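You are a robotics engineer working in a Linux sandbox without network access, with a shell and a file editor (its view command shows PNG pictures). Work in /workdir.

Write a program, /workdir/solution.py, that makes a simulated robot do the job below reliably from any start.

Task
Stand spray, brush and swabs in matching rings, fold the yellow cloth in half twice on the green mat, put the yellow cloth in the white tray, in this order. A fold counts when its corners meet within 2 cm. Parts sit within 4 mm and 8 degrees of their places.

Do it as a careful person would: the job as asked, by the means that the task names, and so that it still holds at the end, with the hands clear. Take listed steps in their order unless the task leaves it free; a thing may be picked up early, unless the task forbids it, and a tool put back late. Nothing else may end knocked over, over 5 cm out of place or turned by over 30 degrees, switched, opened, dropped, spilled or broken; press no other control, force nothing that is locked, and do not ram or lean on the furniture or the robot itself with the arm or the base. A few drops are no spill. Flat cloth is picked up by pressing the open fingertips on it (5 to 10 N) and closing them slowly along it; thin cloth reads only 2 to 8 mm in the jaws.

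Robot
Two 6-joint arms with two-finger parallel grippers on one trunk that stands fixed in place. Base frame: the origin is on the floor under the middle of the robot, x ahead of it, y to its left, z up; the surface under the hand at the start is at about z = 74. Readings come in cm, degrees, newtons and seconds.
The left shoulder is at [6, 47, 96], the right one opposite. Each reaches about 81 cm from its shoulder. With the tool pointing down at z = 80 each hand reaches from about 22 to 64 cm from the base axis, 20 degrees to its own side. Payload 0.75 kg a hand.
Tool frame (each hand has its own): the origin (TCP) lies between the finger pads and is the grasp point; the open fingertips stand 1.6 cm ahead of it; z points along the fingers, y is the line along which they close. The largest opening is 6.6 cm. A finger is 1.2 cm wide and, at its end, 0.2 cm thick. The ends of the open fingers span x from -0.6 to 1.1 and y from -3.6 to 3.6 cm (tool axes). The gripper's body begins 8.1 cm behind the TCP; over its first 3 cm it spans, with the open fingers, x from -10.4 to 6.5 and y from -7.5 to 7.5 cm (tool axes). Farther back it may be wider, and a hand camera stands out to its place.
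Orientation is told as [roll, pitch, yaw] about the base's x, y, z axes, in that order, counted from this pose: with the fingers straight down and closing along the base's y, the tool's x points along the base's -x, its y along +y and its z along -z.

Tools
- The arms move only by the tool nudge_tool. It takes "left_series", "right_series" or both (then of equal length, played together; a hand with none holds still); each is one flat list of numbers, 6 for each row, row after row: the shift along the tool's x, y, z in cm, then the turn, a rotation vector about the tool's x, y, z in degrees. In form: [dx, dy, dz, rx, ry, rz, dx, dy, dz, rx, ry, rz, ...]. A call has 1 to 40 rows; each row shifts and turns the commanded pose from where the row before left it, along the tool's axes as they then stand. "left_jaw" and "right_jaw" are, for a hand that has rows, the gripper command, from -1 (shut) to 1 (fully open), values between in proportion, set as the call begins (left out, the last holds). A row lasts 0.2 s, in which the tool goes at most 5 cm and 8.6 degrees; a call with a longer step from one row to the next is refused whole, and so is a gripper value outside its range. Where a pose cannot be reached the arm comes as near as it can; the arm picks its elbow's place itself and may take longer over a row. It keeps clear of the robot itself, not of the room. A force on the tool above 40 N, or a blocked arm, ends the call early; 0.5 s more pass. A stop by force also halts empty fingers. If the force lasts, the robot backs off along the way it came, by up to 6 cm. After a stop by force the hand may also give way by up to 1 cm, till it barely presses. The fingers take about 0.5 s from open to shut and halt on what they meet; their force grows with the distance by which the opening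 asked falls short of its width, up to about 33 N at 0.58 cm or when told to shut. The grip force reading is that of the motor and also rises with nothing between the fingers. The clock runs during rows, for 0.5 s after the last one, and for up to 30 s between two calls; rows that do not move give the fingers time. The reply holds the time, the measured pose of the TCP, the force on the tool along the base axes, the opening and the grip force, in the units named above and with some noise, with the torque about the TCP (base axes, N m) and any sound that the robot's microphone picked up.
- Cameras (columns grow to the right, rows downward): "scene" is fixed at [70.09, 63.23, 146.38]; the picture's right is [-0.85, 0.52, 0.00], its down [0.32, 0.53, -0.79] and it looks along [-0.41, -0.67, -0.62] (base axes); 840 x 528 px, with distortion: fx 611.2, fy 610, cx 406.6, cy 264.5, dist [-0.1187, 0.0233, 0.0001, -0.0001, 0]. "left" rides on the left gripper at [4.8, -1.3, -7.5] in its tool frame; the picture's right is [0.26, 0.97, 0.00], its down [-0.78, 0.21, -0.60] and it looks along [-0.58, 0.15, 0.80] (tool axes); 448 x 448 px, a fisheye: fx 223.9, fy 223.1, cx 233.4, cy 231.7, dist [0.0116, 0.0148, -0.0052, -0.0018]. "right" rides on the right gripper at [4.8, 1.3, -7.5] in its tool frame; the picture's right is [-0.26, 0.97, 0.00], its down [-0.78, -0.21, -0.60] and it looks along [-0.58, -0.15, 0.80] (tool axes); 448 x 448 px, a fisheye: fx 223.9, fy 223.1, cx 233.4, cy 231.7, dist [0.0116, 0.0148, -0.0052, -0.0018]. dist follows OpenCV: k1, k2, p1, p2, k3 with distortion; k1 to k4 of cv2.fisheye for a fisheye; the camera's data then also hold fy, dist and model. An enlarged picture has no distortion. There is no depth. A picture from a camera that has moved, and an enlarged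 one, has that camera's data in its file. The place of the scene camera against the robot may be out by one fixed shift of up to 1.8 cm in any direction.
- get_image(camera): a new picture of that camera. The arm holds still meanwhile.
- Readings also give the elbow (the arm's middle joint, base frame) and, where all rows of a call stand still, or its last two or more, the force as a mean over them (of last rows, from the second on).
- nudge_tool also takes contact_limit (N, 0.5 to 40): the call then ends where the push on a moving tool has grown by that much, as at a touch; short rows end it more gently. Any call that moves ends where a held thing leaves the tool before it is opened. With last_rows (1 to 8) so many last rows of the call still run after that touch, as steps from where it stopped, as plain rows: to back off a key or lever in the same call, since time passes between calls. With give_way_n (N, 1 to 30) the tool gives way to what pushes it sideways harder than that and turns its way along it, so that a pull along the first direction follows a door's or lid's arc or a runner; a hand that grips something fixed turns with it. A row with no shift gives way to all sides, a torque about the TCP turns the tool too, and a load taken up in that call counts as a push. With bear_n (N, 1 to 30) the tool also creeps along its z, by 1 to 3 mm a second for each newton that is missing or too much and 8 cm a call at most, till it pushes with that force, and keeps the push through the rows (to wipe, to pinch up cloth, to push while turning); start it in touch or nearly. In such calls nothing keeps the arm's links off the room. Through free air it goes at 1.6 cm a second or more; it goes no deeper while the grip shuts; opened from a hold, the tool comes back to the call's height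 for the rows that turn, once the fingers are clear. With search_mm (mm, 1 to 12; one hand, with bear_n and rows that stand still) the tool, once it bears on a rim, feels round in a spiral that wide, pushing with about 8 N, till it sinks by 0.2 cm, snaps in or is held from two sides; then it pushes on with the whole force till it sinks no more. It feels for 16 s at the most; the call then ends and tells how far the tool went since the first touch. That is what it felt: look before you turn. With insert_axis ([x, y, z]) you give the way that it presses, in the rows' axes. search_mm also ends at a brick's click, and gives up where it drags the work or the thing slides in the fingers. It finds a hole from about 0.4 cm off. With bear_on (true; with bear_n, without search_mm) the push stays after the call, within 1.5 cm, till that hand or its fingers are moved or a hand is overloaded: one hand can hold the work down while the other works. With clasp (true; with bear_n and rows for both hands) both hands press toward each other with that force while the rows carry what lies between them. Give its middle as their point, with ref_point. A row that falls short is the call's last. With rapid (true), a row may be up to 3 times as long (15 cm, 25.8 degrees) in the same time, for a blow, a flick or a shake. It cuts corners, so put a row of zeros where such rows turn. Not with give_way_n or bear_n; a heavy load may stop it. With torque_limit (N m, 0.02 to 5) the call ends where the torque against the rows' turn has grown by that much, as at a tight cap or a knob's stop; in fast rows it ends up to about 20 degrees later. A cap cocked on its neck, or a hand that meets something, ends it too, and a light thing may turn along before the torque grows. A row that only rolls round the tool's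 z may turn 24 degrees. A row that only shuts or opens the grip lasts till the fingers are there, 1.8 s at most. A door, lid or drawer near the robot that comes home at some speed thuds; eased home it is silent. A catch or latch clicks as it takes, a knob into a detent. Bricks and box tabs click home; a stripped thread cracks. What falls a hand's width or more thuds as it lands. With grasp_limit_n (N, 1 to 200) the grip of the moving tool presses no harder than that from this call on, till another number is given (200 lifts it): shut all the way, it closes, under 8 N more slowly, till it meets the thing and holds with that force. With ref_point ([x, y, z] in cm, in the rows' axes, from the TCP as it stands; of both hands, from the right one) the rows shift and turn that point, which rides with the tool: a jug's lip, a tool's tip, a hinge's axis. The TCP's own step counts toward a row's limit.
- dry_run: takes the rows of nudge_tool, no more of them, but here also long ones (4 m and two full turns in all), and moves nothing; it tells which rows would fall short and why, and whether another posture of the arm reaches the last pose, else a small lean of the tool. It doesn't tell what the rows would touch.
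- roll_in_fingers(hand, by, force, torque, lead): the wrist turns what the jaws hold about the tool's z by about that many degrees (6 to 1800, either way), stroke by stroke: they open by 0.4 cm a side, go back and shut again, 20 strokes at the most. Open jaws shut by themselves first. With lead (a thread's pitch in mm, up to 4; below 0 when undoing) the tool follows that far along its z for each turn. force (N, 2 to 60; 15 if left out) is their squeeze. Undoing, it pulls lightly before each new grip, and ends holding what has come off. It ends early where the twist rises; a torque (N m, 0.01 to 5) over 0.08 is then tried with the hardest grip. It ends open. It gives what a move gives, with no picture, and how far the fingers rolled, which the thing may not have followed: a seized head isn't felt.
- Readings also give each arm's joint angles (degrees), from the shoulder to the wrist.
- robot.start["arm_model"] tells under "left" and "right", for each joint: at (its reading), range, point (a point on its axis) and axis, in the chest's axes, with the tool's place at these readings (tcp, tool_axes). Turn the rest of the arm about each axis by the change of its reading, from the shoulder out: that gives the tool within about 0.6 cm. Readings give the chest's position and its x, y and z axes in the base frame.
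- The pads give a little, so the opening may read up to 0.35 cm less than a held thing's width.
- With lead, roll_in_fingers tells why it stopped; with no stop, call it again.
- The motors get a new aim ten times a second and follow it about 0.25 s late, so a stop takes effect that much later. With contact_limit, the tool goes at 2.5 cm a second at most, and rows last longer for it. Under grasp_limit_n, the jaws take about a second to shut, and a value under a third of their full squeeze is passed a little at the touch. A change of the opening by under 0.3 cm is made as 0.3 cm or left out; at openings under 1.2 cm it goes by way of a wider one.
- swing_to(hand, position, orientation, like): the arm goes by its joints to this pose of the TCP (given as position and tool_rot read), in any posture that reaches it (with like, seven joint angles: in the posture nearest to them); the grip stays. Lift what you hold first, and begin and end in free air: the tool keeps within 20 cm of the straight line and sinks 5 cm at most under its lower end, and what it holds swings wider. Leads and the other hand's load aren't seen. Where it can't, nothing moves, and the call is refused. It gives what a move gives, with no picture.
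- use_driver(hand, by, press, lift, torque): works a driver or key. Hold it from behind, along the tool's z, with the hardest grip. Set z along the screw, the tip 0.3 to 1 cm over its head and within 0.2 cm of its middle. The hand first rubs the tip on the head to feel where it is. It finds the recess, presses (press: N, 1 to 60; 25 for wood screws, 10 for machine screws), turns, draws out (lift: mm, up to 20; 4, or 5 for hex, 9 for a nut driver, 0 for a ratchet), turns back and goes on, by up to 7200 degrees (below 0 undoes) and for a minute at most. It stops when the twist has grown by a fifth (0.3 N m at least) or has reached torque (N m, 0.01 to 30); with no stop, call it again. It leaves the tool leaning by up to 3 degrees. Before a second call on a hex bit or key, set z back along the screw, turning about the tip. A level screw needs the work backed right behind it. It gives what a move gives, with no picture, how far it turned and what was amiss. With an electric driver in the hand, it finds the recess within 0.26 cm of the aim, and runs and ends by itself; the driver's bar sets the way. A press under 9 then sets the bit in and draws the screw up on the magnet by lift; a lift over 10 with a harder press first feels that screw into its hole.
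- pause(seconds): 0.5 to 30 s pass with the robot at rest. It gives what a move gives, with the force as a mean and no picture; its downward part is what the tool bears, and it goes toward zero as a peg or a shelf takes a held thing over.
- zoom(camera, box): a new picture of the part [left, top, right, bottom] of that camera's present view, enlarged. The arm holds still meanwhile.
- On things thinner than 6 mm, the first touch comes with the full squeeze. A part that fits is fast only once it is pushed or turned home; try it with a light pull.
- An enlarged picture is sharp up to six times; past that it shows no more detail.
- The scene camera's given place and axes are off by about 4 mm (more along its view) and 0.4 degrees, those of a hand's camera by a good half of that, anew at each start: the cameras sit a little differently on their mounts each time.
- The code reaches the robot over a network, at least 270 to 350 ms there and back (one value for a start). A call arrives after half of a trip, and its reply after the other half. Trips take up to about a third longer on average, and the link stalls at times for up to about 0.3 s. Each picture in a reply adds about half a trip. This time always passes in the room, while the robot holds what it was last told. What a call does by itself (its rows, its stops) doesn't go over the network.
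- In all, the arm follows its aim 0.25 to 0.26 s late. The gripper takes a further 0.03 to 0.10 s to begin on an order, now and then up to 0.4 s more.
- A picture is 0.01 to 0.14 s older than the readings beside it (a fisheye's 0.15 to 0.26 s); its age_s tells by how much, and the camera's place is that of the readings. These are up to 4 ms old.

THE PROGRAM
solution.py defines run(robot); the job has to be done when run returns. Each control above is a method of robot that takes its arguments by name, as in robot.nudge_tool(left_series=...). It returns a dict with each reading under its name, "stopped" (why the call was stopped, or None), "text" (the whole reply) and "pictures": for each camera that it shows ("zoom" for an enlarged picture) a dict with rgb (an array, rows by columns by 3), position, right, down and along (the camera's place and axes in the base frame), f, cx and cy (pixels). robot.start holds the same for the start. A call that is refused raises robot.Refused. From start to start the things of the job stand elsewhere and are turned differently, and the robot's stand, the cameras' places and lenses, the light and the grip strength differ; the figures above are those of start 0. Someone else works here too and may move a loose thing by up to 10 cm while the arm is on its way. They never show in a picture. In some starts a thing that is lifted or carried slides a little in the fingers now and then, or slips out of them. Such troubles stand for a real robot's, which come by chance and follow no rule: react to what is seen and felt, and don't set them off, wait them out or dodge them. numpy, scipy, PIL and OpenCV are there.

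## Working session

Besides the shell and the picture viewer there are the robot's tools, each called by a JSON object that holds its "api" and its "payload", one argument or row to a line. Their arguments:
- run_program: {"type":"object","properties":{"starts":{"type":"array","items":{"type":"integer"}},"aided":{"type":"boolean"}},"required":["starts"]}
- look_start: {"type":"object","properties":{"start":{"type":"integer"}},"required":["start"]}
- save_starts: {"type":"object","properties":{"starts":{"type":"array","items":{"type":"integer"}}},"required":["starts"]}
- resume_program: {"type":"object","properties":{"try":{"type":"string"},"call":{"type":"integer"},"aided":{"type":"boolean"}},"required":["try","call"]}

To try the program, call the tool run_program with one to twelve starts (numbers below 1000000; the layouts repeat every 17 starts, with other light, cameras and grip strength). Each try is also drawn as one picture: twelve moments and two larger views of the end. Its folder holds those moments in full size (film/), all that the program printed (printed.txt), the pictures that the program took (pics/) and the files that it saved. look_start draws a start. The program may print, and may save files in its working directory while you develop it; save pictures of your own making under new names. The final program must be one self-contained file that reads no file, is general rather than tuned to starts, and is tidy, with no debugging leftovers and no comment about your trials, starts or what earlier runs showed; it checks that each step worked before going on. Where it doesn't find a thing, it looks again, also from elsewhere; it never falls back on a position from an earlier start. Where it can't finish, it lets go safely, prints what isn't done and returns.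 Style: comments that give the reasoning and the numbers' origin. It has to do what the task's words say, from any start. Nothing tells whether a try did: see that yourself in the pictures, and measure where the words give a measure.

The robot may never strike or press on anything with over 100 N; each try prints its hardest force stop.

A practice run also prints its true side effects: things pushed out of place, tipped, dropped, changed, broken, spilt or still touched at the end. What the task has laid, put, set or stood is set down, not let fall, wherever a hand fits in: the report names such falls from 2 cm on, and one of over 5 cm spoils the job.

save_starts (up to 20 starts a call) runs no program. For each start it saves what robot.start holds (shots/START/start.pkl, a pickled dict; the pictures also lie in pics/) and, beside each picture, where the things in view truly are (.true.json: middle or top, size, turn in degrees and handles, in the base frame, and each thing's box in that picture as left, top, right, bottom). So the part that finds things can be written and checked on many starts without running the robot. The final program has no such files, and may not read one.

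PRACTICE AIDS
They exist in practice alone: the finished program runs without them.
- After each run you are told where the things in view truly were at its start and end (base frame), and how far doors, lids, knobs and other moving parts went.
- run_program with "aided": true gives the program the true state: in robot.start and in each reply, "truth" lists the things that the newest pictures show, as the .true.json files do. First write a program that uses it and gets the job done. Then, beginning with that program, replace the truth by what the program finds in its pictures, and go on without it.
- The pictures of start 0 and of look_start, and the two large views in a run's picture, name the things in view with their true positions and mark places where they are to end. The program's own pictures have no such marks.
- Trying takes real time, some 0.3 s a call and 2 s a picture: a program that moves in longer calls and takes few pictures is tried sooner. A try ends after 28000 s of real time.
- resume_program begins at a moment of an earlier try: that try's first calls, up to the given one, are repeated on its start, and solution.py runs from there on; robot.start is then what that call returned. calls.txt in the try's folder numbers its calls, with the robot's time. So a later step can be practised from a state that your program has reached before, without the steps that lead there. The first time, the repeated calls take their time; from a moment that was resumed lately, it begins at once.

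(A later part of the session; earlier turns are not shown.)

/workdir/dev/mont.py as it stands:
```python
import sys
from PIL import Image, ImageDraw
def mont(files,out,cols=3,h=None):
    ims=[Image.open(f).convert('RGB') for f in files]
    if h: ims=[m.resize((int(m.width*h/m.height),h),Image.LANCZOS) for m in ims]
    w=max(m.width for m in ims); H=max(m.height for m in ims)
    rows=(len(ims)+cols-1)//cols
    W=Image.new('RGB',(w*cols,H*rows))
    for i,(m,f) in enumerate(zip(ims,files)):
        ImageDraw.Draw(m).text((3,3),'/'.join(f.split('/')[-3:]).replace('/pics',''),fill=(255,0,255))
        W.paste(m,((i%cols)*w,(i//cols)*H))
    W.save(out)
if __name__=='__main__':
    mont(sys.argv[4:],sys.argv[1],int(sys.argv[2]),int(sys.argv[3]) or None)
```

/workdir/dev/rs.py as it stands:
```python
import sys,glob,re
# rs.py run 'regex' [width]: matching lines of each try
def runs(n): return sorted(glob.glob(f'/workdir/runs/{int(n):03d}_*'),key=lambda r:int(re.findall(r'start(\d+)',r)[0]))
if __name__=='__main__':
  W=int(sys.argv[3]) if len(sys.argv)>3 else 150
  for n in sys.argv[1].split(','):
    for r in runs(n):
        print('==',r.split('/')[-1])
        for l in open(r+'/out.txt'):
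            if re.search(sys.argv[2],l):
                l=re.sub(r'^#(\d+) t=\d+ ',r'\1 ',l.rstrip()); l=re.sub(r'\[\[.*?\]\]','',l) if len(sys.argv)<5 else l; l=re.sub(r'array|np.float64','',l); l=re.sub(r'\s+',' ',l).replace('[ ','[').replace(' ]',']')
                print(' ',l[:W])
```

```bash
cd /workdir; python3 dev/rs.py 19 ' V |pressed|NIP|gaps|up1|half1|down|FOLD1|up2|TROUB|text' 200 k | sed -e "s/'//g" | grep -v 'down2' | cut -c1-170
```

```text
== 019_start0
  0 V {w1: 3.0, inset: 2.0, power: 1.0, w2: 6.2, f2: 8, x2: 0}
  13 pressed (0, ([-0.08, 0.08, 0.])) (0, ([0.07, 0.07, 0.]))
  17 NIP (0.02, ([0.4 , -0.03, 0.])) (0.17, ([0.05, 0.3 , 0.]))
  18 text: stopped in row 4 (left hand): the held thing left the tool; the commanded pose is now the measured one [stopped in row 4 (left hand): the held thing left the t
  21 up1 c [45.8, 6.3, 74.6] top 78.5 c0 [28.2 21.4 74.3] 3-0 [31.4 2.1 0.] 2-1 [28. 1.7 0.] 0-1 [-4.7 31.9 0.] max 44.5
  21 gaps 0.0 0.17
  26 half1 c [35.5, -0.2, 75.7] top 84.1 c0 [30.5 20.6 74.7] 3-0 [21.8 -18.4 -0.4] 2-1 [-0.4 1.5 -0.1] 0-1 [2.4 31.6 0.2] max 31.7
  28 down1 c [38.7, -0.2, 75.0] top 77.3 c0 [30. 19.8 75.1] 3-0 [22.3 -17.5 -0.8] 2-1 [6.5 1.7 0.9] 0-1 [-4.3 31. -0.6] max 31.3
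  38 FOLD1 c [38.6, -0.2, 75.0] top 77.3 c0 [30. 19.9 75.] 3-0 [22.3 -17.6 -0.7] 2-1 [6.3 2.1 0.6] 0-1 [-4.1 31.2 -0.5] max 31.5
  43 pressed (0, ([0.16, 0.21, 0.]))
  49 text: stopped in row 2 (right hand): the held thing left the tool; the commanded pose is now the measured one [stopped in row 2 (right hand): the held thing left the
  51 NIP (0.29, ([0.87, 0.05, 0.]))
  55 up2 c [40.0, 1.0, 80.1] top 90.7 c0 [34.9 11.8 74.3] 3-0 [17.4 -9.5 0.] 2-1 [10. -5.7 -4.3] 0-1 [-2.1 17. -4.3] max 25.7
  55 gaps 0.23
  56 text: None [right hand out of reach, approached as far as the arm can: row 1 (row 1: the arm is stretched; short by 1.1 cm and 0.0 degrees)]
  57 text: None [right hand out of reach, approached as far as the arm can: row 1 (row 1: the arm is stretched; short by 1.0 cm and 0.0 degrees)]
== 019_start24
  0 V {w1: 4.5, inset: 2.0, power: 1.6, w2: 6.2, f2: 14, x2: 0}
  13 pressed (0, ([-0.06, 0.13, 0.])) (0, ([0.16, 0.06, 0.]))
  16 text: stopped in row 2 (left hand): the held thing left the tool; the commanded pose is now the measured one [stopped in row 2 (left hand): the held thing left the t
  19 NIP (0.2, ([0.28, -0.18, 0.])) (0.19, ([0.24, 0.73, 0.]))
  20 text: None [right hand out of reach, approached as far as the arm can: row 12 (row 12: joint 2 at its end (1 is at the shoulder); short by 0.8 cm and 0.0 degrees)]
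  23 up1 c [49.3, 8.0, 80.4] top 88.6 c0 [43.6 24.9 74.3] 3-0 [10.5 -0.7 0.1] 2-1 [12. -0.7 0.] 0-1 [0.7 32.3 0.] max 34.9
  23 gaps 0.2 0.19
  28 half1 c [36.2, 7.6, 78.5] top 86.4 c0 [30.7 24.3 74.5] 3-0 [0.6 -0.8 -0.2] 2-1 [0.4 -0.7 -0.1] 0-1 [0. 32. 0.1] max 32.7
  30 down1 c [40.7, 7.7, 74.5] top 76.2 c0 [33.4 24.7 74.5] 3-0 [0.6 -0.9 -0.2] 2-1 [0.2 -0.7 -0.1] 0-1 [0.5 32.4 0.1] max 33.1
  40 FOLD1 c [40.8, 7.7, 74.4] top 75.6 c0 [33.4 24.7 74.5] 3-0 [0.6 -0.9 -0.2] 2-1 [0.3 -0.7 -0.1] 0-1 [0.6 32.4 0.1] max 33.1
  42 text: None [right hand out of reach, approached as far as the arm can: row 7 (row 7: joint 2 at its end (1 is at the shoulder); short by 1.4 cm and 2.0 degrees)]
  44 text: None [right hand out of reach, approached as far as the arm can: row 24 (row 24: joint 2 at its end (1 is at the shoulder); short by 0.5 cm and 0.0 degrees)]
  45 text: None [right hand out of reach, approached as far as the arm can: row 2 (row 2: joint 2 at its end (1 is at the shoulder); short by 0.0 cm and 0.0 degrees)]
  45 pressed (32, ([-0.03, -0.31, 0.]))
  46 text: None [right hand out of reach, approached as far as the arm can: row 2 (row 2: joint 2 at its end (1 is at the shoulder); short by 0.0 cm and 0.0 degrees)]
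  47 text: None [right hand out of reach, approached as far as the arm can: row 2 (row 2: joint 2 at its end (1 is at the shoulder); short by 0.0 cm and 0.0 degrees)]
  48 text: None [right hand out of reach, approached as far as the arm can: row 2 (row 2: joint 2 at its end (1 is at the shoulder); short by 0.0 cm and 0.0 degrees)]
  49 text: None [right hand out of reach, approached as far as the arm can: row 2 (row 2: joint 2 at its end (1 is at the shoulder); short by 0.0 cm and 0.0 degrees)]
  50 text: None [right hand out of reach, approached as far as the arm can: row 2 (row 2: joint 2 at its end (1 is at the shoulder); short by 0.0 cm and 0.0 degrees)]
  51 text: None [right hand out of reach, approached as far as the arm can: row 2 (row 2: joint 2 at its end (1 is at the shoulder); short by 0.0 cm and 0.0 degrees)]
  53 NIP (0.77, ([0.18, -0.42, 0.]))
  57 up2 c [39.1, 6.7, 78.5] top 87.8 c0 [31.8 11.7 74.4] 3-0 [2.3 12.2 0.] 2-1 [-1.7 -12.2 -0.1] 0-1 [-3.2 7.9 0.] max 32.3
  57 gaps 0.19
  58 text: None [right hand out of reach, approached as far as the arm can: row 2 (row 2: the arm is stretched; short by 1.4 cm and 0.0 degrees)]
  59 text: None [right hand out of reach, approached as far as the arm can: row 1 (row 1: the arm is stretched; short by 1.1 cm and 0.0 degrees)]
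== 019_start38
  0 V {w1: 3.0, inset: 4.0, power: 1.3, w2: 6.2, f2: 8, x2: 0}
  13 pressed (0, ([0. , -0.08, 0.])) (2, ([0.01, -0.01, 0.]))
  17 NIP (0.0, ([-0.02, -0.19, 0.])) (0.19, ([0.09, 0.21, 0.]))
  18 text: stopped in row 4 (left hand): the held thing left the tool; the commanded pose is now the measured one [stopped in row 4 (left hand): the held thing left the t
  21 up1 c [47.5, 5.9, 74.7] top 78.7 c0 [30. 21.2 74.3] 3-0 [32.1 1.4 0.] 2-1 [28. 1.2 0.] 0-1 [-4.2 32.1 0.] max 44.6
  21 gaps 0.0 0.19
  26 half1 c [35.4, -3.1, 76.5] top 85.5 c0 [31.3 16.4 74.3] 3-0 [18.2 -16.3 0.] 2-1 [0.1 -0.4 -0.1] 0-1 [1.3 29.7 -0.1] max 30.1
  28 down1 c [39.2, -3.0, 75.4] top 78.0 c0 [30.7 15.5 74.5] 3-0 [18.8 -15.4 -0.2] 2-1 [-0.4 -0.3 -0.7] 0-1 [-3.1 28.6 -0.5] max 29.0
  38 FOLD1 c [39.0, -3.0, 75.3] top 77.8 c0 [30.7 15.5 74.4] 3-0 [18.8 -15.4 -0.1] 2-1 [-0.2 -0.5 -0.5] 0-1 [-2.9 28.8 -0.4] max 29.4
  43 pressed (0, ([0.04, -0.03, 0.]))
  47 text: stopped in row 2 (right hand): the held thing left the tool; the commanded pose is now the measured one [stopped in row 2 (right hand): the held thing left the
  51 NIP (0.4, ([0.7 , 0.46, 0.]))
  55 up2 c [38.0, -2.0, 82.8] top 90.9 c0 [32.7 6. 74.9] 3-0 [9.7 -4.8 1.] 2-1 [1. -3. -7.3] 0-1 [0.4 13.2 -6.7] max 16.2
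  55 gaps 0.4
  56 text: None [right hand out of reach, approached as far as the arm can: row 2 (row 2: the arm is stretched; short by 0.7 cm and 0.0 degrees)]
  57 text: None [right hand out of reach, approached as far as the arm can: row 1 (row 1: the arm is stretched; short by 0.9 cm and 0.0 degrees)]
  68 TROUBLE Traceback (most recent call last):
== 019_start64
  0 V {w1: 4.5, inset: 4.0, power: 1.0, w2: 4.0, f2: 14, x2: 0}
  13 pressed (0, ([-0.1 , 0.05, 0.])) (0, ([0.16, 0.26, 0.]))
  19 NIP (0.47, ([0.2 , 0.06, 0.])) (0.51, ([0.12, 0.52, 0.]))
  23 up1 c [45.6, 5.7, 82.5] top 90.6 c0 [43.4 22. 74.6] 3-0 [0.5 -0.8 0.3] 2-1 [2.5 -1.8 -0.4] 0-1 [-1.3 30.4 -0.9] max 32.4
  23 gaps 0.21 0.21
  28 half1 c [35.7, 7.2, 77.1] top 83.5 c0 [28.8 23.6 74.5] 3-0 [1.5 -0.4 -0.2] 2-1 [0.4 -0.2 0.] 0-1 [-1.5 32.3 0.2] max 32.6
  30 down1 c [41.1, 7.3, 74.5] top 77.1 c0 [33.1 23.8 74.5] 3-0 [1. -0.2 -0.2] 2-1 [-1.9 -0.1 -0.2] 0-1 [-2. 32.3 0.] max 32.4
  33 text: None [right hand out of reach, approached as far as the arm can: row 1 (row 1: joint 2 at its end (1 is at the shoulder); short by 0.5 cm and 1.0 degrees)]
  40 FOLD1 c [41.2, 7.3, 74.5] top 77.5 c0 [33.1 23.8 74.5] 3-0 [1. -0.2 -0.2] 2-1 [-1.9 -0.1 -0.2] 0-1 [-2. 32.3 0.] max 32.4
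  42 text: None [right hand out of reach, approached as far as the arm can: row 2 (row 2: the arm is stretched; short by 1.2 cm and 0.0 degrees)]
  45 text: None [right hand out of reach, approached as far as the arm can: row 7 (row 7: joint 2 at its end (1 is at the shoulder); short by 0.0 cm and 0.0 degrees)]
  45 pressed (32, ([1.06, 0.89, 0.]))
  46 text: None [right hand out of reach, approached as far as the arm can: row 2 (row 2: joint 2 at its end (1 is at the shoulder); short by 0.0 cm and 0.0 degrees)]
  49 text: None [right hand out of reach, approached as far as the arm can: row 2 (row 2: joint 2 at its end (1 is at the shoulder); short by 0.0 cm and 0.0 degrees)]
  50 NIP (0.21, ([1.34, 0.99, 0.]))
  54 up2 c [39.8, 7.1, 78.1] top 87.7 c0 [31.4 9.6 74.4] 3-0 [2.9 14.1 0.] 2-1 [-1.7 -10.3 -0.1] 0-1 [-3.6 7.9 0.] max 32.3
  54 gaps 0.19
  55 text: None [right hand out of reach, approached as far as the arm can: row 1 (row 1: joint 2 at its end (1 is at the shoulder); short by 1.2 cm and 0.0 degrees)]
  56 text: None [right hand out of reach, approached as far as the arm can: row 1 (row 1: joint 2 at its end (1 is at the shoulder); short by 1.1 cm and 0.0 degrees)]
== 019_start70
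  0 V {w1: 3.0, inset: 2.0, power: 1.6, w2: 4.0, f2: 8, x2: 0}
  13 pressed (0, ([-0.3 , -0.17, 0.])) (0, ([0.07, 0.23, 0.]))
  17 NIP (0.0, ([-0.03, -0.18, 0.])) (0.08, ([0.42, 0.28, 0.]))
  21 up1 c [50.4, -1.5, 74.3] top 74.6 c0 [32. 13.2 74.3] 3-0 [31.9 3.3 0.] 2-1 [31.8 3.2 0.] 0-1 [-3.9 32.1 0.] max 45.9
  21 gaps 0.0 0.05
  26 half1 c [50.4, -1.5, 74.3] top 74.6 c0 [32. 13.2 74.3] 3-0 [31.9 3.3 0.] 2-1 [31.8 3.2 0.] 0-1 [-3.9 32.1 0.] max 45.9
  28 down1 c [50.4, -1.5, 74.3] top 74.6 c0 [32. 13.2 74.3] 3-0 [31.9 3.3 0.] 2-1 [31.8 3.2 0.] 0-1 [-3.9 32.1 0.] max 45.9
  38 FOLD1 c [50.4, -1.5, 74.3] top 74.6 c0 [32. 13.2 74.3] 3-0 [31.9 3.3 0.] 2-1 [31.8 3.2 0.] 0-1 [-3.9 32.1 0.] max 45.9
  43 pressed (18, ([0.39, 0.63, 0.]))
  46 text: stopped in row 2 (right hand): the held thing left the tool; the commanded pose is now the measured one [stopped in row 2 (right hand): the held thing left the
  48 NIP (0.19, ([1.05, 0.78, 0.]))
  49 text: None [right hand out of reach, approached as far as the arm can: row 12 (row 12: joint 2 at its end (1 is at the shoulder); short by 1.1 cm and 0.0 degrees)]
  52 up2 c [51.0, -1.1, 78.3] top 86.9 c0 [35.7 7.8 74.3] 3-0 [25.8 3.8 0.] 2-1 [22.4 0. 0.] 0-1 [-4.3 20.4 0.] max 33.6
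  52 gaps 0.19
  53 text: None [right hand out of reach, approached as far as the arm can: row 1 (row 1: joint 2 at its end (1 is at the shoulder); short by 1.5 cm and 0.0 degrees)]
  54 text: None [right hand out of reach, approached as far as the arm can: row 1 (row 1: joint 2 at its end (1 is at the shoulder); short by 0.9 cm and 0.0 degrees)]
== 019_start100
  0 V {w1: 4.5, inset: 2.0, power: 1.3, w2: 4.0, f2: 14, x2: 0}
  13 pressed (0, ([0.03, -0.04, 0.])) (0, ([-0.02, 0.17, 0.]))
  15 text: stopped in row 1 (right hand): the held thing left the tool; the commanded pose is now the measured one [stopped in row 1 (right hand): the held thing left the
  19 NIP (0.18, ([0.48, -0.36, 0.])) (0.18, ([-0.11, 0.44, 0.]))
  23 up1 c [46.3, 0.4, 81.6] top 89.9 c0 [43. 16.9 74.4] 3-0 [5.6 -0.4 0.] 2-1 [6.1 -0.7 0.] 0-1 [0. 31.9 0.1] max 33.2
  23 gaps 0.18 0.18
  28 half1 c [36.0, -2.1, 77.7] top 84.8 c0 [30.5 14.8 74.6] 3-0 [1. -0.8 -0.3] 2-1 [0.6 -0.6 0.] 0-1 [0.9 32.2 0.3] max 32.8
  30 down1 c [40.9, -2.2, 74.4] top 76.1 c0 [33.5 14.7 74.6] 3-0 [0.9 -0.6 -0.3] 2-1 [0.1 -0.4 -0.1] 0-1 [0.5 32.4 0.2] max 32.8
  40 FOLD1 c [40.9, -2.2, 74.4] top 75.5 c0 [33.5 14.7 74.6] 3-0 [0.9 -0.6 -0.3] 2-1 [0.2 -0.5 -0.1] 0-1 [0.6 32.3 0.2] max 32.8
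  45 pressed (0, ([0.06, 0.17, 0.]))
  50 NIP (0.18, ([0.35, 0.02, 0.]))
  54 up2 c [39.4, -2.3, 78.7] top 89.4 c0 [31.8 -1. 74.5] 3-0 [2.6 15.1 -0.2] 2-1 [-2.3 -13.6 -0.1] 0-1 [-3.6 3.5 0.1] max 32.2
  54 gaps 0.18
  55 text: None [right hand out of reach, approached as far as the arm can: row 3 (row 3: the arm is stretched; short by 0.9 cm and 0.0 degrees)]
  56 text: None [right hand out of reach, approached as far as the arm can: row 1 (row 1: the arm is stretched; short by 0.8 cm and 0.0 degrees)]
== 019_start105
  0 V {w1: 3.0, inset: 4.0, power: 1.0, w2: 6.2, f2: 8, x2: -3.5}
  13 pressed (0, ([0.06, 0.01, 0.])) (0, ([0.08, 0.22, 0.]))
  15 text: stopped in row 1 (right hand): the held thing left the tool; the commanded pose is now the measured one [stopped in row 1 (right hand): the held thing left the
  17 NIP (0.0, ([0.34, -0.02, 0.])) (0.2, ([0.36, 0.76, 0.]))
  18 text: None [right hand out of reach, approached as far as the arm can: row 13 (row 13: the arm is stretched; short by 0.6 cm and 0.0 degrees)]
  21 up1 c [45.6, 4.5, 78.5] top 89.4 c0 [28.5 16.6 74.3] 3-0 [29.9 2.5 0.] 2-1 [1.7 -1.1 0.] 0-1 [-18.2 25.5 0.] max 33.2
  21 gaps 0.0 0.2
  26 half1 c [35.2, 2.2, 76.9] top 84.5 c0 [28.7 16.4 74.3] 3-0 [20.7 -9.3 0.] 2-1 [1. -0.6 0.] 0-1 [1.8 24. 0.] max 26.9
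  27 text: None [right hand out of reach, approached as far as the arm can: row 13 (row 13: joint 2 at its end (1 is at the shoulder); short by 0.6 cm and 0.0 degrees)]
  28 down1 c [39.0, 2.1, 75.5] top 78.9 c0 [28.7 16.3 74.3] 3-0 [20.8 -9.2 0.] 2-1 [0.1 0.1 -0.1] 0-1 [-4.9 25.5 -0.1] max 26.0
  31 text: None [right hand out of reach, approached as far as the arm can: row 2 (row 2: joint 2 at its end (1 is at the shoulder); short by 1.2 cm and 0.0 degrees)]
  38 FOLD1 c [38.9, 2.1, 75.5] top 78.8 c0 [28.7 16.3 74.3] 3-0 [20.8 -9.2 0.] 2-1 [0.2 0.2 -0.1] 0-1 [-4.8 25.7 -0.1] max 26.1
  40 text: None [right hand out of reach, approached as far as the arm can: row 1 (row 1: joint 2 at its end (1 is at the shoulder); short by 0.7 cm and 1.0 degrees)]
  43 pressed (0, ([0.35, 0.26, 0.]))
  51 NIP (0.2, ([-0.03, 1.14, 0.]))
  55 up2 c [38.8, 1.6, 77.9] top 88.6 c0 [29. 2.3 76.2] 3-0 [20.4 4.8 -1.9] 2-1 [1.3 -4.8 0.] 0-1 [-3.4 6.6 1.9] max 22.6
  55 gaps 0.2
  56 text: None [right hand out of reach, approached as far as the arm can: row 1 (row 1: the arm is stretched; short by 0.7 cm and 0.0 degrees)]
  57 text: None [right hand out of reach, approached as far as the arm can: row 1 (row 1: the arm is stretched; short by 1.2 cm and 0.0 degrees)]
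== 019_start128
  0 V {w1: 4.5, inset: 4.0, power: 1.6, w2: 6.2, f2: 14, x2: -3.5}
  9 text: None [right hand out of reach, approached as far as the arm can: row 16 (row 16: the arm is stretched; short by 0.7 cm and 4.0 degrees)]
  13 pressed (0, ([0.7 , -0.23, 0.])) (4, ([0.35, 0.22, 0.]))
  15 text: stopped in row 2 (left hand): the held thing left the tool; the commanded pose is now the measured one [stopped in row 2 (left hand): the held thing left the t
  17 text: stopped in row 2 (left hand): the held thing left the tool; the commanded pose is now the measured one [stopped in row 2 (left hand): the held thing left the t
  19 NIP (0.19, ([0.89, -0.6 , 0.])) (0.0, ([1.24, 1.66, 0.]))
  20 text: None [right hand out of reach, approached as far as the arm can: row 5 (row 5: joint 2 at its end (1 is at the shoulder); short by 1.1 cm and 1.0 degrees)]
  23 up1 c [45.2, 11.7, 75.2] top 80.3 c0 [30.3 27.9 74.3] 3-0 [25.7 1.4 0.] 2-1 [31.8 2.1 0.] 0-1 [0. 32.4 0.] max 43.9
  23 gaps 0.19 0.0
  28 half1 c [36.1, 12.7, 77.0] top 86.0 c0 [33.5 25.4 74.4] 3-0 [-3.5 -3.7 -0.1] 2-1 [21.8 16. 0.] 0-1 [3.1 29.9 0.1] max 30.1
  30 down1 c [39.5, 12.7, 75.4] top 78.7 c0 [34. 25. 74.3] 3-0 [0.3 -3.1 0.] 2-1 [22.3 15.6 0.] 0-1 [4.1 29.1 0.] max 29.4
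  33 text: None [right hand out of reach, approached as far as the arm can: row 3 (row 3: the arm is stretched; short by 0.9 cm and 0.0 degrees)]
  40 FOLD1 c [39.4, 12.7, 75.4] top 78.7 c0 [34. 25. 74.3] 3-0 [0.3 -3.1 0.] 2-1 [22.3 15.6 0.] 0-1 [4.1 29.1 0.] max 29.4
  42 text: None [right hand out of reach, approached as far as the arm can: row 17 (row 17: joint 2 at its end (1 is at the shoulder); short by 1.0 cm and 5.0 degrees)]
  44 text: None [right hand out of reach, approached as far as the arm can: row 12 (row 12: joint 2 at its end (1 is at the shoulder); short by 0.6 cm and 0.0 degrees)]
  45 text: None [right hand out of reach, approached as far as the arm can: row 4 (row 4: joint 2 at its end (1 is at the shoulder); short by 0.0 cm and 0.0 degrees)]
  45 pressed (46, ([0.25, -0.6 , 0.]))
  48 text: None [right hand out of reach, approached as far as the arm can: row 2 (row 2: joint 2 at its end (1 is at the shoulder); short by 0.0 cm and 0.0 degrees)]
  49 text: None [right hand out of reach, approached as far as the arm can: row 2 (row 2: joint 2 at its end (1 is at the shoulder); short by 0.0 cm and 0.0 degrees)]
  50 text: None [right hand out of reach, approached as far as the arm can: row 2 (row 2: joint 2 at its end (1 is at the shoulder); short by 0.0 cm and 0.0 degrees)]
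  51 text: None [right hand out of reach, approached as far as the arm can: row 2 (row 2: joint 2 at its end (1 is at the shoulder); short by 0.0 cm and 0.0 degrees)]
  52 text: None [right hand out of reach, approached as far as the arm can: row 2 (row 2: joint 2 at its end (1 is at the shoulder); short by 0.0 cm and 0.0 degrees)]
  53 NIP (0.0, ([-0.03, -1.37, 0.]))
  54 text: None [right hand out of reach, approached as far as the arm can: row 17 (row 17: the arm is stretched; short by 1.0 cm and 0.0 degrees)]
  57 up2 c [39.4, 12.7, 75.4] top 78.7 c0 [34. 25. 74.3] 3-0 [0.3 -3.1 0.] 2-1 [22.3 15.6 0.] 0-1 [4.1 29.1 0.] max 29.4
  57 gaps 0.0
  58 text: None [right hand out of reach, approached as far as the arm can: row 1 (row 1: the arm is stretched; short by 1.4 cm and 0.0 degrees)]
  59 text: None [right hand out of reach, approached as far as the arm can: row 1 (row 1: the arm is stretched; short by 1.1 cm and 0.0 degrees)]
== 019_start141
  0 V {w1: 3.0, inset: 2.0, power: 1.3, w2: 6.2, f2: 8, x2: -3.5}
  13 pressed (0, ([-0.09, -0.04, 0.])) (0, ([-0.06, -0.09, 0.]))
  14 text: stopped in row 2 (right hand): the held thing left the tool; the commanded pose is now the measured one [stopped in row 2 (right hand): the held thing left the
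  17 NIP (0.0, ([0.31, -0.23, 0.])) (0.0, ([0.24, 0.18, 0.]))
  21 up1 c [48.7, -3.0, 74.3] top 75.0 c0 [29.5 10.5 74.3] 3-0 [31.4 5.3 0.] 2-1 [31.2 5.3 0.] 0-1 [-6.2 31.8 0.] max 45.8
  21 gaps 0.0 0.0
  26 half1 c [48.7, -3.0, 74.3] top 75.0 c0 [29.5 10.5 74.3] 3-0 [31.4 5.3 0.] 2-1 [31.2 5.3 0.] 0-1 [-6.2 31.8 0.] max 45.8
  28 down1 c [48.7, -3.0, 74.3] top 75.0 c0 [29.5 10.5 74.3] 3-0 [31.4 5.3 0.] 2-1 [31.2 5.3 0.] 0-1 [-6.2 31.8 0.] max 45.8
  38 FOLD1 c [48.7, -3.0, 74.3] top 75.0 c0 [29.5 10.5 74.3] 3-0 [31.4 5.3 0.] 2-1 [31.2 5.3 0.] 0-1 [-6.2 31.8 0.] max 45.8
  43 pressed (0, ([-0.08, 0.06, 0.]))
  44 text: stopped in row 2 (right hand): the held thing left the tool; the commanded pose is now the measured one [stopped in row 2 (right hand): the held thing left the
  48 text: stopped in row 2 (right hand): the held thing left the tool; the commanded pose is now the measured one [stopped in row 2 (right hand): the held thing left the
  51 NIP (0.21, ([0.8 , 0.38, 0.]))
  55 up2 c [47.3, -3.1, 79.8] top 89.7 c0 [34.3 -2.1 74.3] 3-0 [19. 13.1 0.] 2-1 [24.2 -4.5 0.] 0-1 [-2.6 7.5 0.] max 29.4
  55 gaps 0.21
  56 text: None [right hand out of reach, approached as far as the arm can: row 1 (row 1: the arm is stretched; short by 1.0 cm and 0.0 degrees)]
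  57 text: None [right hand out of reach, approached as far as the arm can: row 1 (row 1: the arm is stretched; short by 1.0 cm and 0.0 degrees)]
== 019_start153
  0 V {w1: 4.5, inset: 2.0, power: 1.0, w2: 4.0, f2: 14, x2: -3.5}
  13 pressed (0, ([-0.01, -0.03, 0.])) (0, ([0.17, 0.31, 0.]))
  15 text: stopped in row 2 (right hand): the held thing left the tool; the commanded pose is now the measured one [stopped in row 2 (right hand): the held thing left the
  19 NIP (0.21, ([0.61, -0.22, 0.])) (0.19, ([0.4 , 0.85, 0.]))
  23 up1 c [46.4, 7.2, 82.0] top 90.1 c0 [43.2 24.2 74.4] 3-0 [1.2 -2. 0.] 2-1 [3.8 -1.3 0.7] 0-1 [-1.6 32. 0.] max 33.7
  23 gaps 0.21 0.19
  28 half1 c [35.9, 7.2, 77.0] top 83.5 c0 [29.5 24.2 74.4] 3-0 [0.5 -1.6 -0.1] 2-1 [1.9 -1.4 0.] 0-1 [0.2 32.2 0.1] max 33.6
  30 down1 c [40.9, 7.3, 74.5] top 76.2 c0 [32.9 24.4 74.4] 3-0 [0.3 -1.5 -0.1] 2-1 [0.9 -1.4 0.] 0-1 [-0.8 32.4 0.1] max 33.8
  40 FOLD1 c [40.9, 7.3, 74.4] top 75.7 c0 [32.9 24.4 74.4] 3-0 [0.3 -1.5 -0.1] 2-1 [1.1 -1.4 0.] 0-1 [-0.5 32.4 0.1] max 33.8
  45 pressed (24, ([0.52, 0.39, 0.]))
  48 text: stopped in row 2 (right hand): the held thing left the tool; the commanded pose is now the measured one [stopped in row 2 (right hand): the held thing left the
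  49 text: None [right hand out of reach, approached as far as the arm can: row 2 (row 2: joint 2 at its end (1 is at the shoulder); short by 0.0 cm and 0.0 degrees)]
  50 NIP (0.19, ([1.21, 1.12, 0.]))
  51 text: None [right hand out of reach, approached as far as the arm can: row 11 (row 11: joint 2 at its end (1 is at the shoulder); short by 1.0 cm and 0.0 degrees)]
  54 up2 c [40.2, 7.7, 76.6] top 85.5 c0 [30.3 15.2 74.3] 3-0 [2.9 7.7 0.1] 2-1 [3.2 -12.2 0.] 0-1 [-1. 12.4 0.] max 32.3
  54 gaps 0.19
  55 text: None [right hand out of reach, approached as far as the arm can: row 1 (row 1: joint 2 at its end (1 is at the shoulder); short by 1.4 cm and 0.0 degrees)]
  56 text: None [right hand out of reach, approached as far as the arm can: row 1 (row 1: joint 2 at its end (1 is at the shoulder); short by 1.1 cm and 0.0 degrees)]
== 019_start177
  0 V {w1: 3.0, inset: 4.0, power: 1.6, w2: 4.0, f2: 8, x2: -3.5}
  13 pressed (0, ([0. , 0.03, 0.])) (8, ([0.08, 0.2 , 0.]))
  17 NIP (0.0, ([0.19, -0.13, 0.])) (0.0, ([0.06, 0.44, 0.]))
  18 text: stopped in row 4 (right hand): the held thing left the tool; the commanded pose is now the measured one [stopped in row 4 (right hand): the held thing left the
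  21 up1 c [49.3, 7.9, 74.3] top 75.1 c0 [32.9 24.6 74.3] 3-0 [31.7 -0.5 0.] 2-1 [31.7 -0.6 0.] 0-1 [-0.2 32.3 0.] max 45.8
  21 gaps 0.0 0.0
  26 half1 c [49.3, 7.9, 74.3] top 75.1 c0 [32.9 24.6 74.3] 3-0 [31.7 -0.5 0.] 2-1 [31.7 -0.6 0.] 0-1 [-0.2 32.3 0.] max 45.8
  28 down1 c [49.3, 7.9, 74.3] top 75.1 c0 [32.9 24.6 74.3] 3-0 [31.7 -0.5 0.] 2-1 [31.7 -0.6 0.] 0-1 [-0.2 32.3 0.] max 45.8
  38 FOLD1 c [49.3, 7.9, 74.3] top 75.1 c0 [32.9 24.6 74.3] 3-0 [31.7 -0.5 0.] 2-1 [31.7 -0.6 0.] 0-1 [-0.2 32.3 0.] max 45.8
  40 text: None [right hand out of reach, approached as far as the arm can: row 13 (row 13: joint 2 at its end (1 is at the shoulder); short by 0.9 cm and 0.0 degrees)]
  42 text: None [right hand out of reach, approached as far as the arm can: row 5 (row 5: joint 2 at its end (1 is at the shoulder); short by 0.6 cm and 0.0 degrees)]
  43 text: None [right hand out of reach, approached as far as the arm can: row 3 (row 3: joint 2 at its end (1 is at the shoulder); short by 0.0 cm and 0.0 degrees)]
  43 pressed (46, ([-0.31, -0.83, 0.]))
  44 text: None [right hand out of reach, approached as far as the arm can: row 2 (row 2: joint 2 at its end (1 is at the shoulder); short by 0.0 cm and 0.0 degrees)]
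  46 text: None [right hand out of reach, approached as far as the arm can: row 2 (row 2: joint 2 at its end (1 is at the shoulder); short by 0.0 cm and 0.0 degrees)]
  48 NIP (0.0, ([-0.43, -1.26, 0.]))
  52 up2 c [49.3, 7.9, 74.3] top 75.1 c0 [32.9 24.6 74.3] 3-0 [31.7 -0.5 0.] 2-1 [31.7 -0.6 0.] 0-1 [-0.2 32.3 0.] max 45.8
  52 gaps 0.0
  53 text: None [right hand out of reach, approached as far as the arm can: row 2 (row 2: the arm is stretched; short by 0.9 cm and 0.0 degrees)]
  54 text: None [right hand out of reach, approached as far as the arm can: row 1 (row 1: the arm is stretched; short by 1.1 cm and 0.0 degrees)]
== 019_start191
  0 V {w1: 4.5, inset: 4.0, power: 1.3, w2: 4.0, f2: 14, x2: -3.5}
  13 pressed (0, ([-0.14, 0.04, 0.])) (0, ([0.42, 0.27, 0.]))
  16 text: stopped in row 2 (right hand): the held thing left the tool; the commanded pose is now the measured one [stopped in row 2 (right hand): the held thing left the
  19 NIP (0.19, ([0.36, -0.11, 0.])) (0.0, ([0.37, 0.74, 0.]))
  20 text: None [right hand out of reach, approached as far as the arm can: row 11 (row 11: the arm is stretched; short by 1.3 cm and 0.0 degrees)]
  23 up1 c [47.7, 9.0, 77.7] top 87.7 c0 [43.8 25.5 74.3] 3-0 [7.9 -0.6 -0.1] 2-1 [30. -0.4 0.] 0-1 [10.9 29.9 0.] max 35.8
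  23 gaps 0.19 0.0
  28 half1 c [36.4, 9.0, 76.6] top 84.8 c0 [30.4 22.1 74.3] 3-0 [-3.8 -4.7 0.8] 2-1 [19.3 10.3 0.] 0-1 [-2.6 26.4 0.] max 28.1
  30 down1 c [39.6, 9.0, 75.3] top 78.2 c0 [36.5 23.5 74.3] 3-0 [-3.4 -5.2 0.7] 2-1 [19.3 10.3 0.] 0-1 [3.5 27.8 0.] max 28.0
  40 FOLD1 c [39.6, 9.0, 75.2] top 78.0 c0 [36.5 23.6 74.3] 3-0 [-3.4 -5.3 0.2] 2-1 [19.3 10.3 0.] 0-1 [3.5 27.9 0.] max 28.1
  42 text: None [right hand out of reach, approached as far as the arm can: row 13 (row 13: joint 2 at its end (1 is at the shoulder); short by 2.1 cm and 1.0 degrees)]
  44 text: None [right hand out of reach, approached as far as the arm can: row 6 (row 6: joint 2 at its end (1 is at the shoulder); short by 0.7 cm and 0.0 degrees)]
  45 text: None [right hand out of reach, approached as far as the arm can: row 2 (row 2: joint 2 at its end (1 is at the shoulder); short by 0.0 cm and 0.0 degrees)]
  45 pressed (46, ([-0.06, -0.67, 0.]))
  46 text: None [right hand out of reach, approached as far as the arm can: row 1 (row 1: joint 2 at its end (1 is at the shoulder); short by 0.0 cm and 0.0 degrees)]
  47 text: None [right hand out of reach, approached as far as the arm can: row 1 (row 1: joint 2 at its end (1 is at the shoulder); short by 0.0 cm and 0.0 degrees)]
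  48 text: None [right hand out of reach, approached as far as the arm can: row 1 (row 1: joint 2 at its end (1 is at the shoulder); short by 0.0 cm and 0.0 degrees)]
  49 text: None [right hand out of reach, approached as far as the arm can: row 1 (row 1: joint 2 at its end (1 is at the shoulder); short by 0.0 cm and 0.0 degrees)]
  50 NIP (0.0, ([-0.05, -1.39, 0.]))
  54 up2 c [39.5, 8.9, 75.1] top 77.5 c0 [36.5 23.6 74.3] 3-0 [-3.5 -5.4 0.1] 2-1 [19.3 10.3 0.] 0-1 [3.5 27.9 0.] max 28.1
  54 gaps 0.0
  55 text: None [right hand out of reach, approached as far as the arm can: row 2 (row 2: the arm is stretched; short by 1.4 cm and 0.0 degrees)]
  56 text: None [right hand out of reach, approached as far as the arm can: row 1 (row 1: the arm is stretched; short by 1.1 cm and 0.0 degrees)]
```

```bash
cd /workdir; python3 dev/mont.py /tmp/m.png 5 250 $(for s in 0 24 38 70 153; do ls runs/019_start$s/dbg_*_{up1,half1,FOLD1_right,up2,FOLD2_right}.png; done)
```

```text
ls: cannot access 'runs/019_start38/dbg_*_FOLD2_right.png': No such file or directory
```

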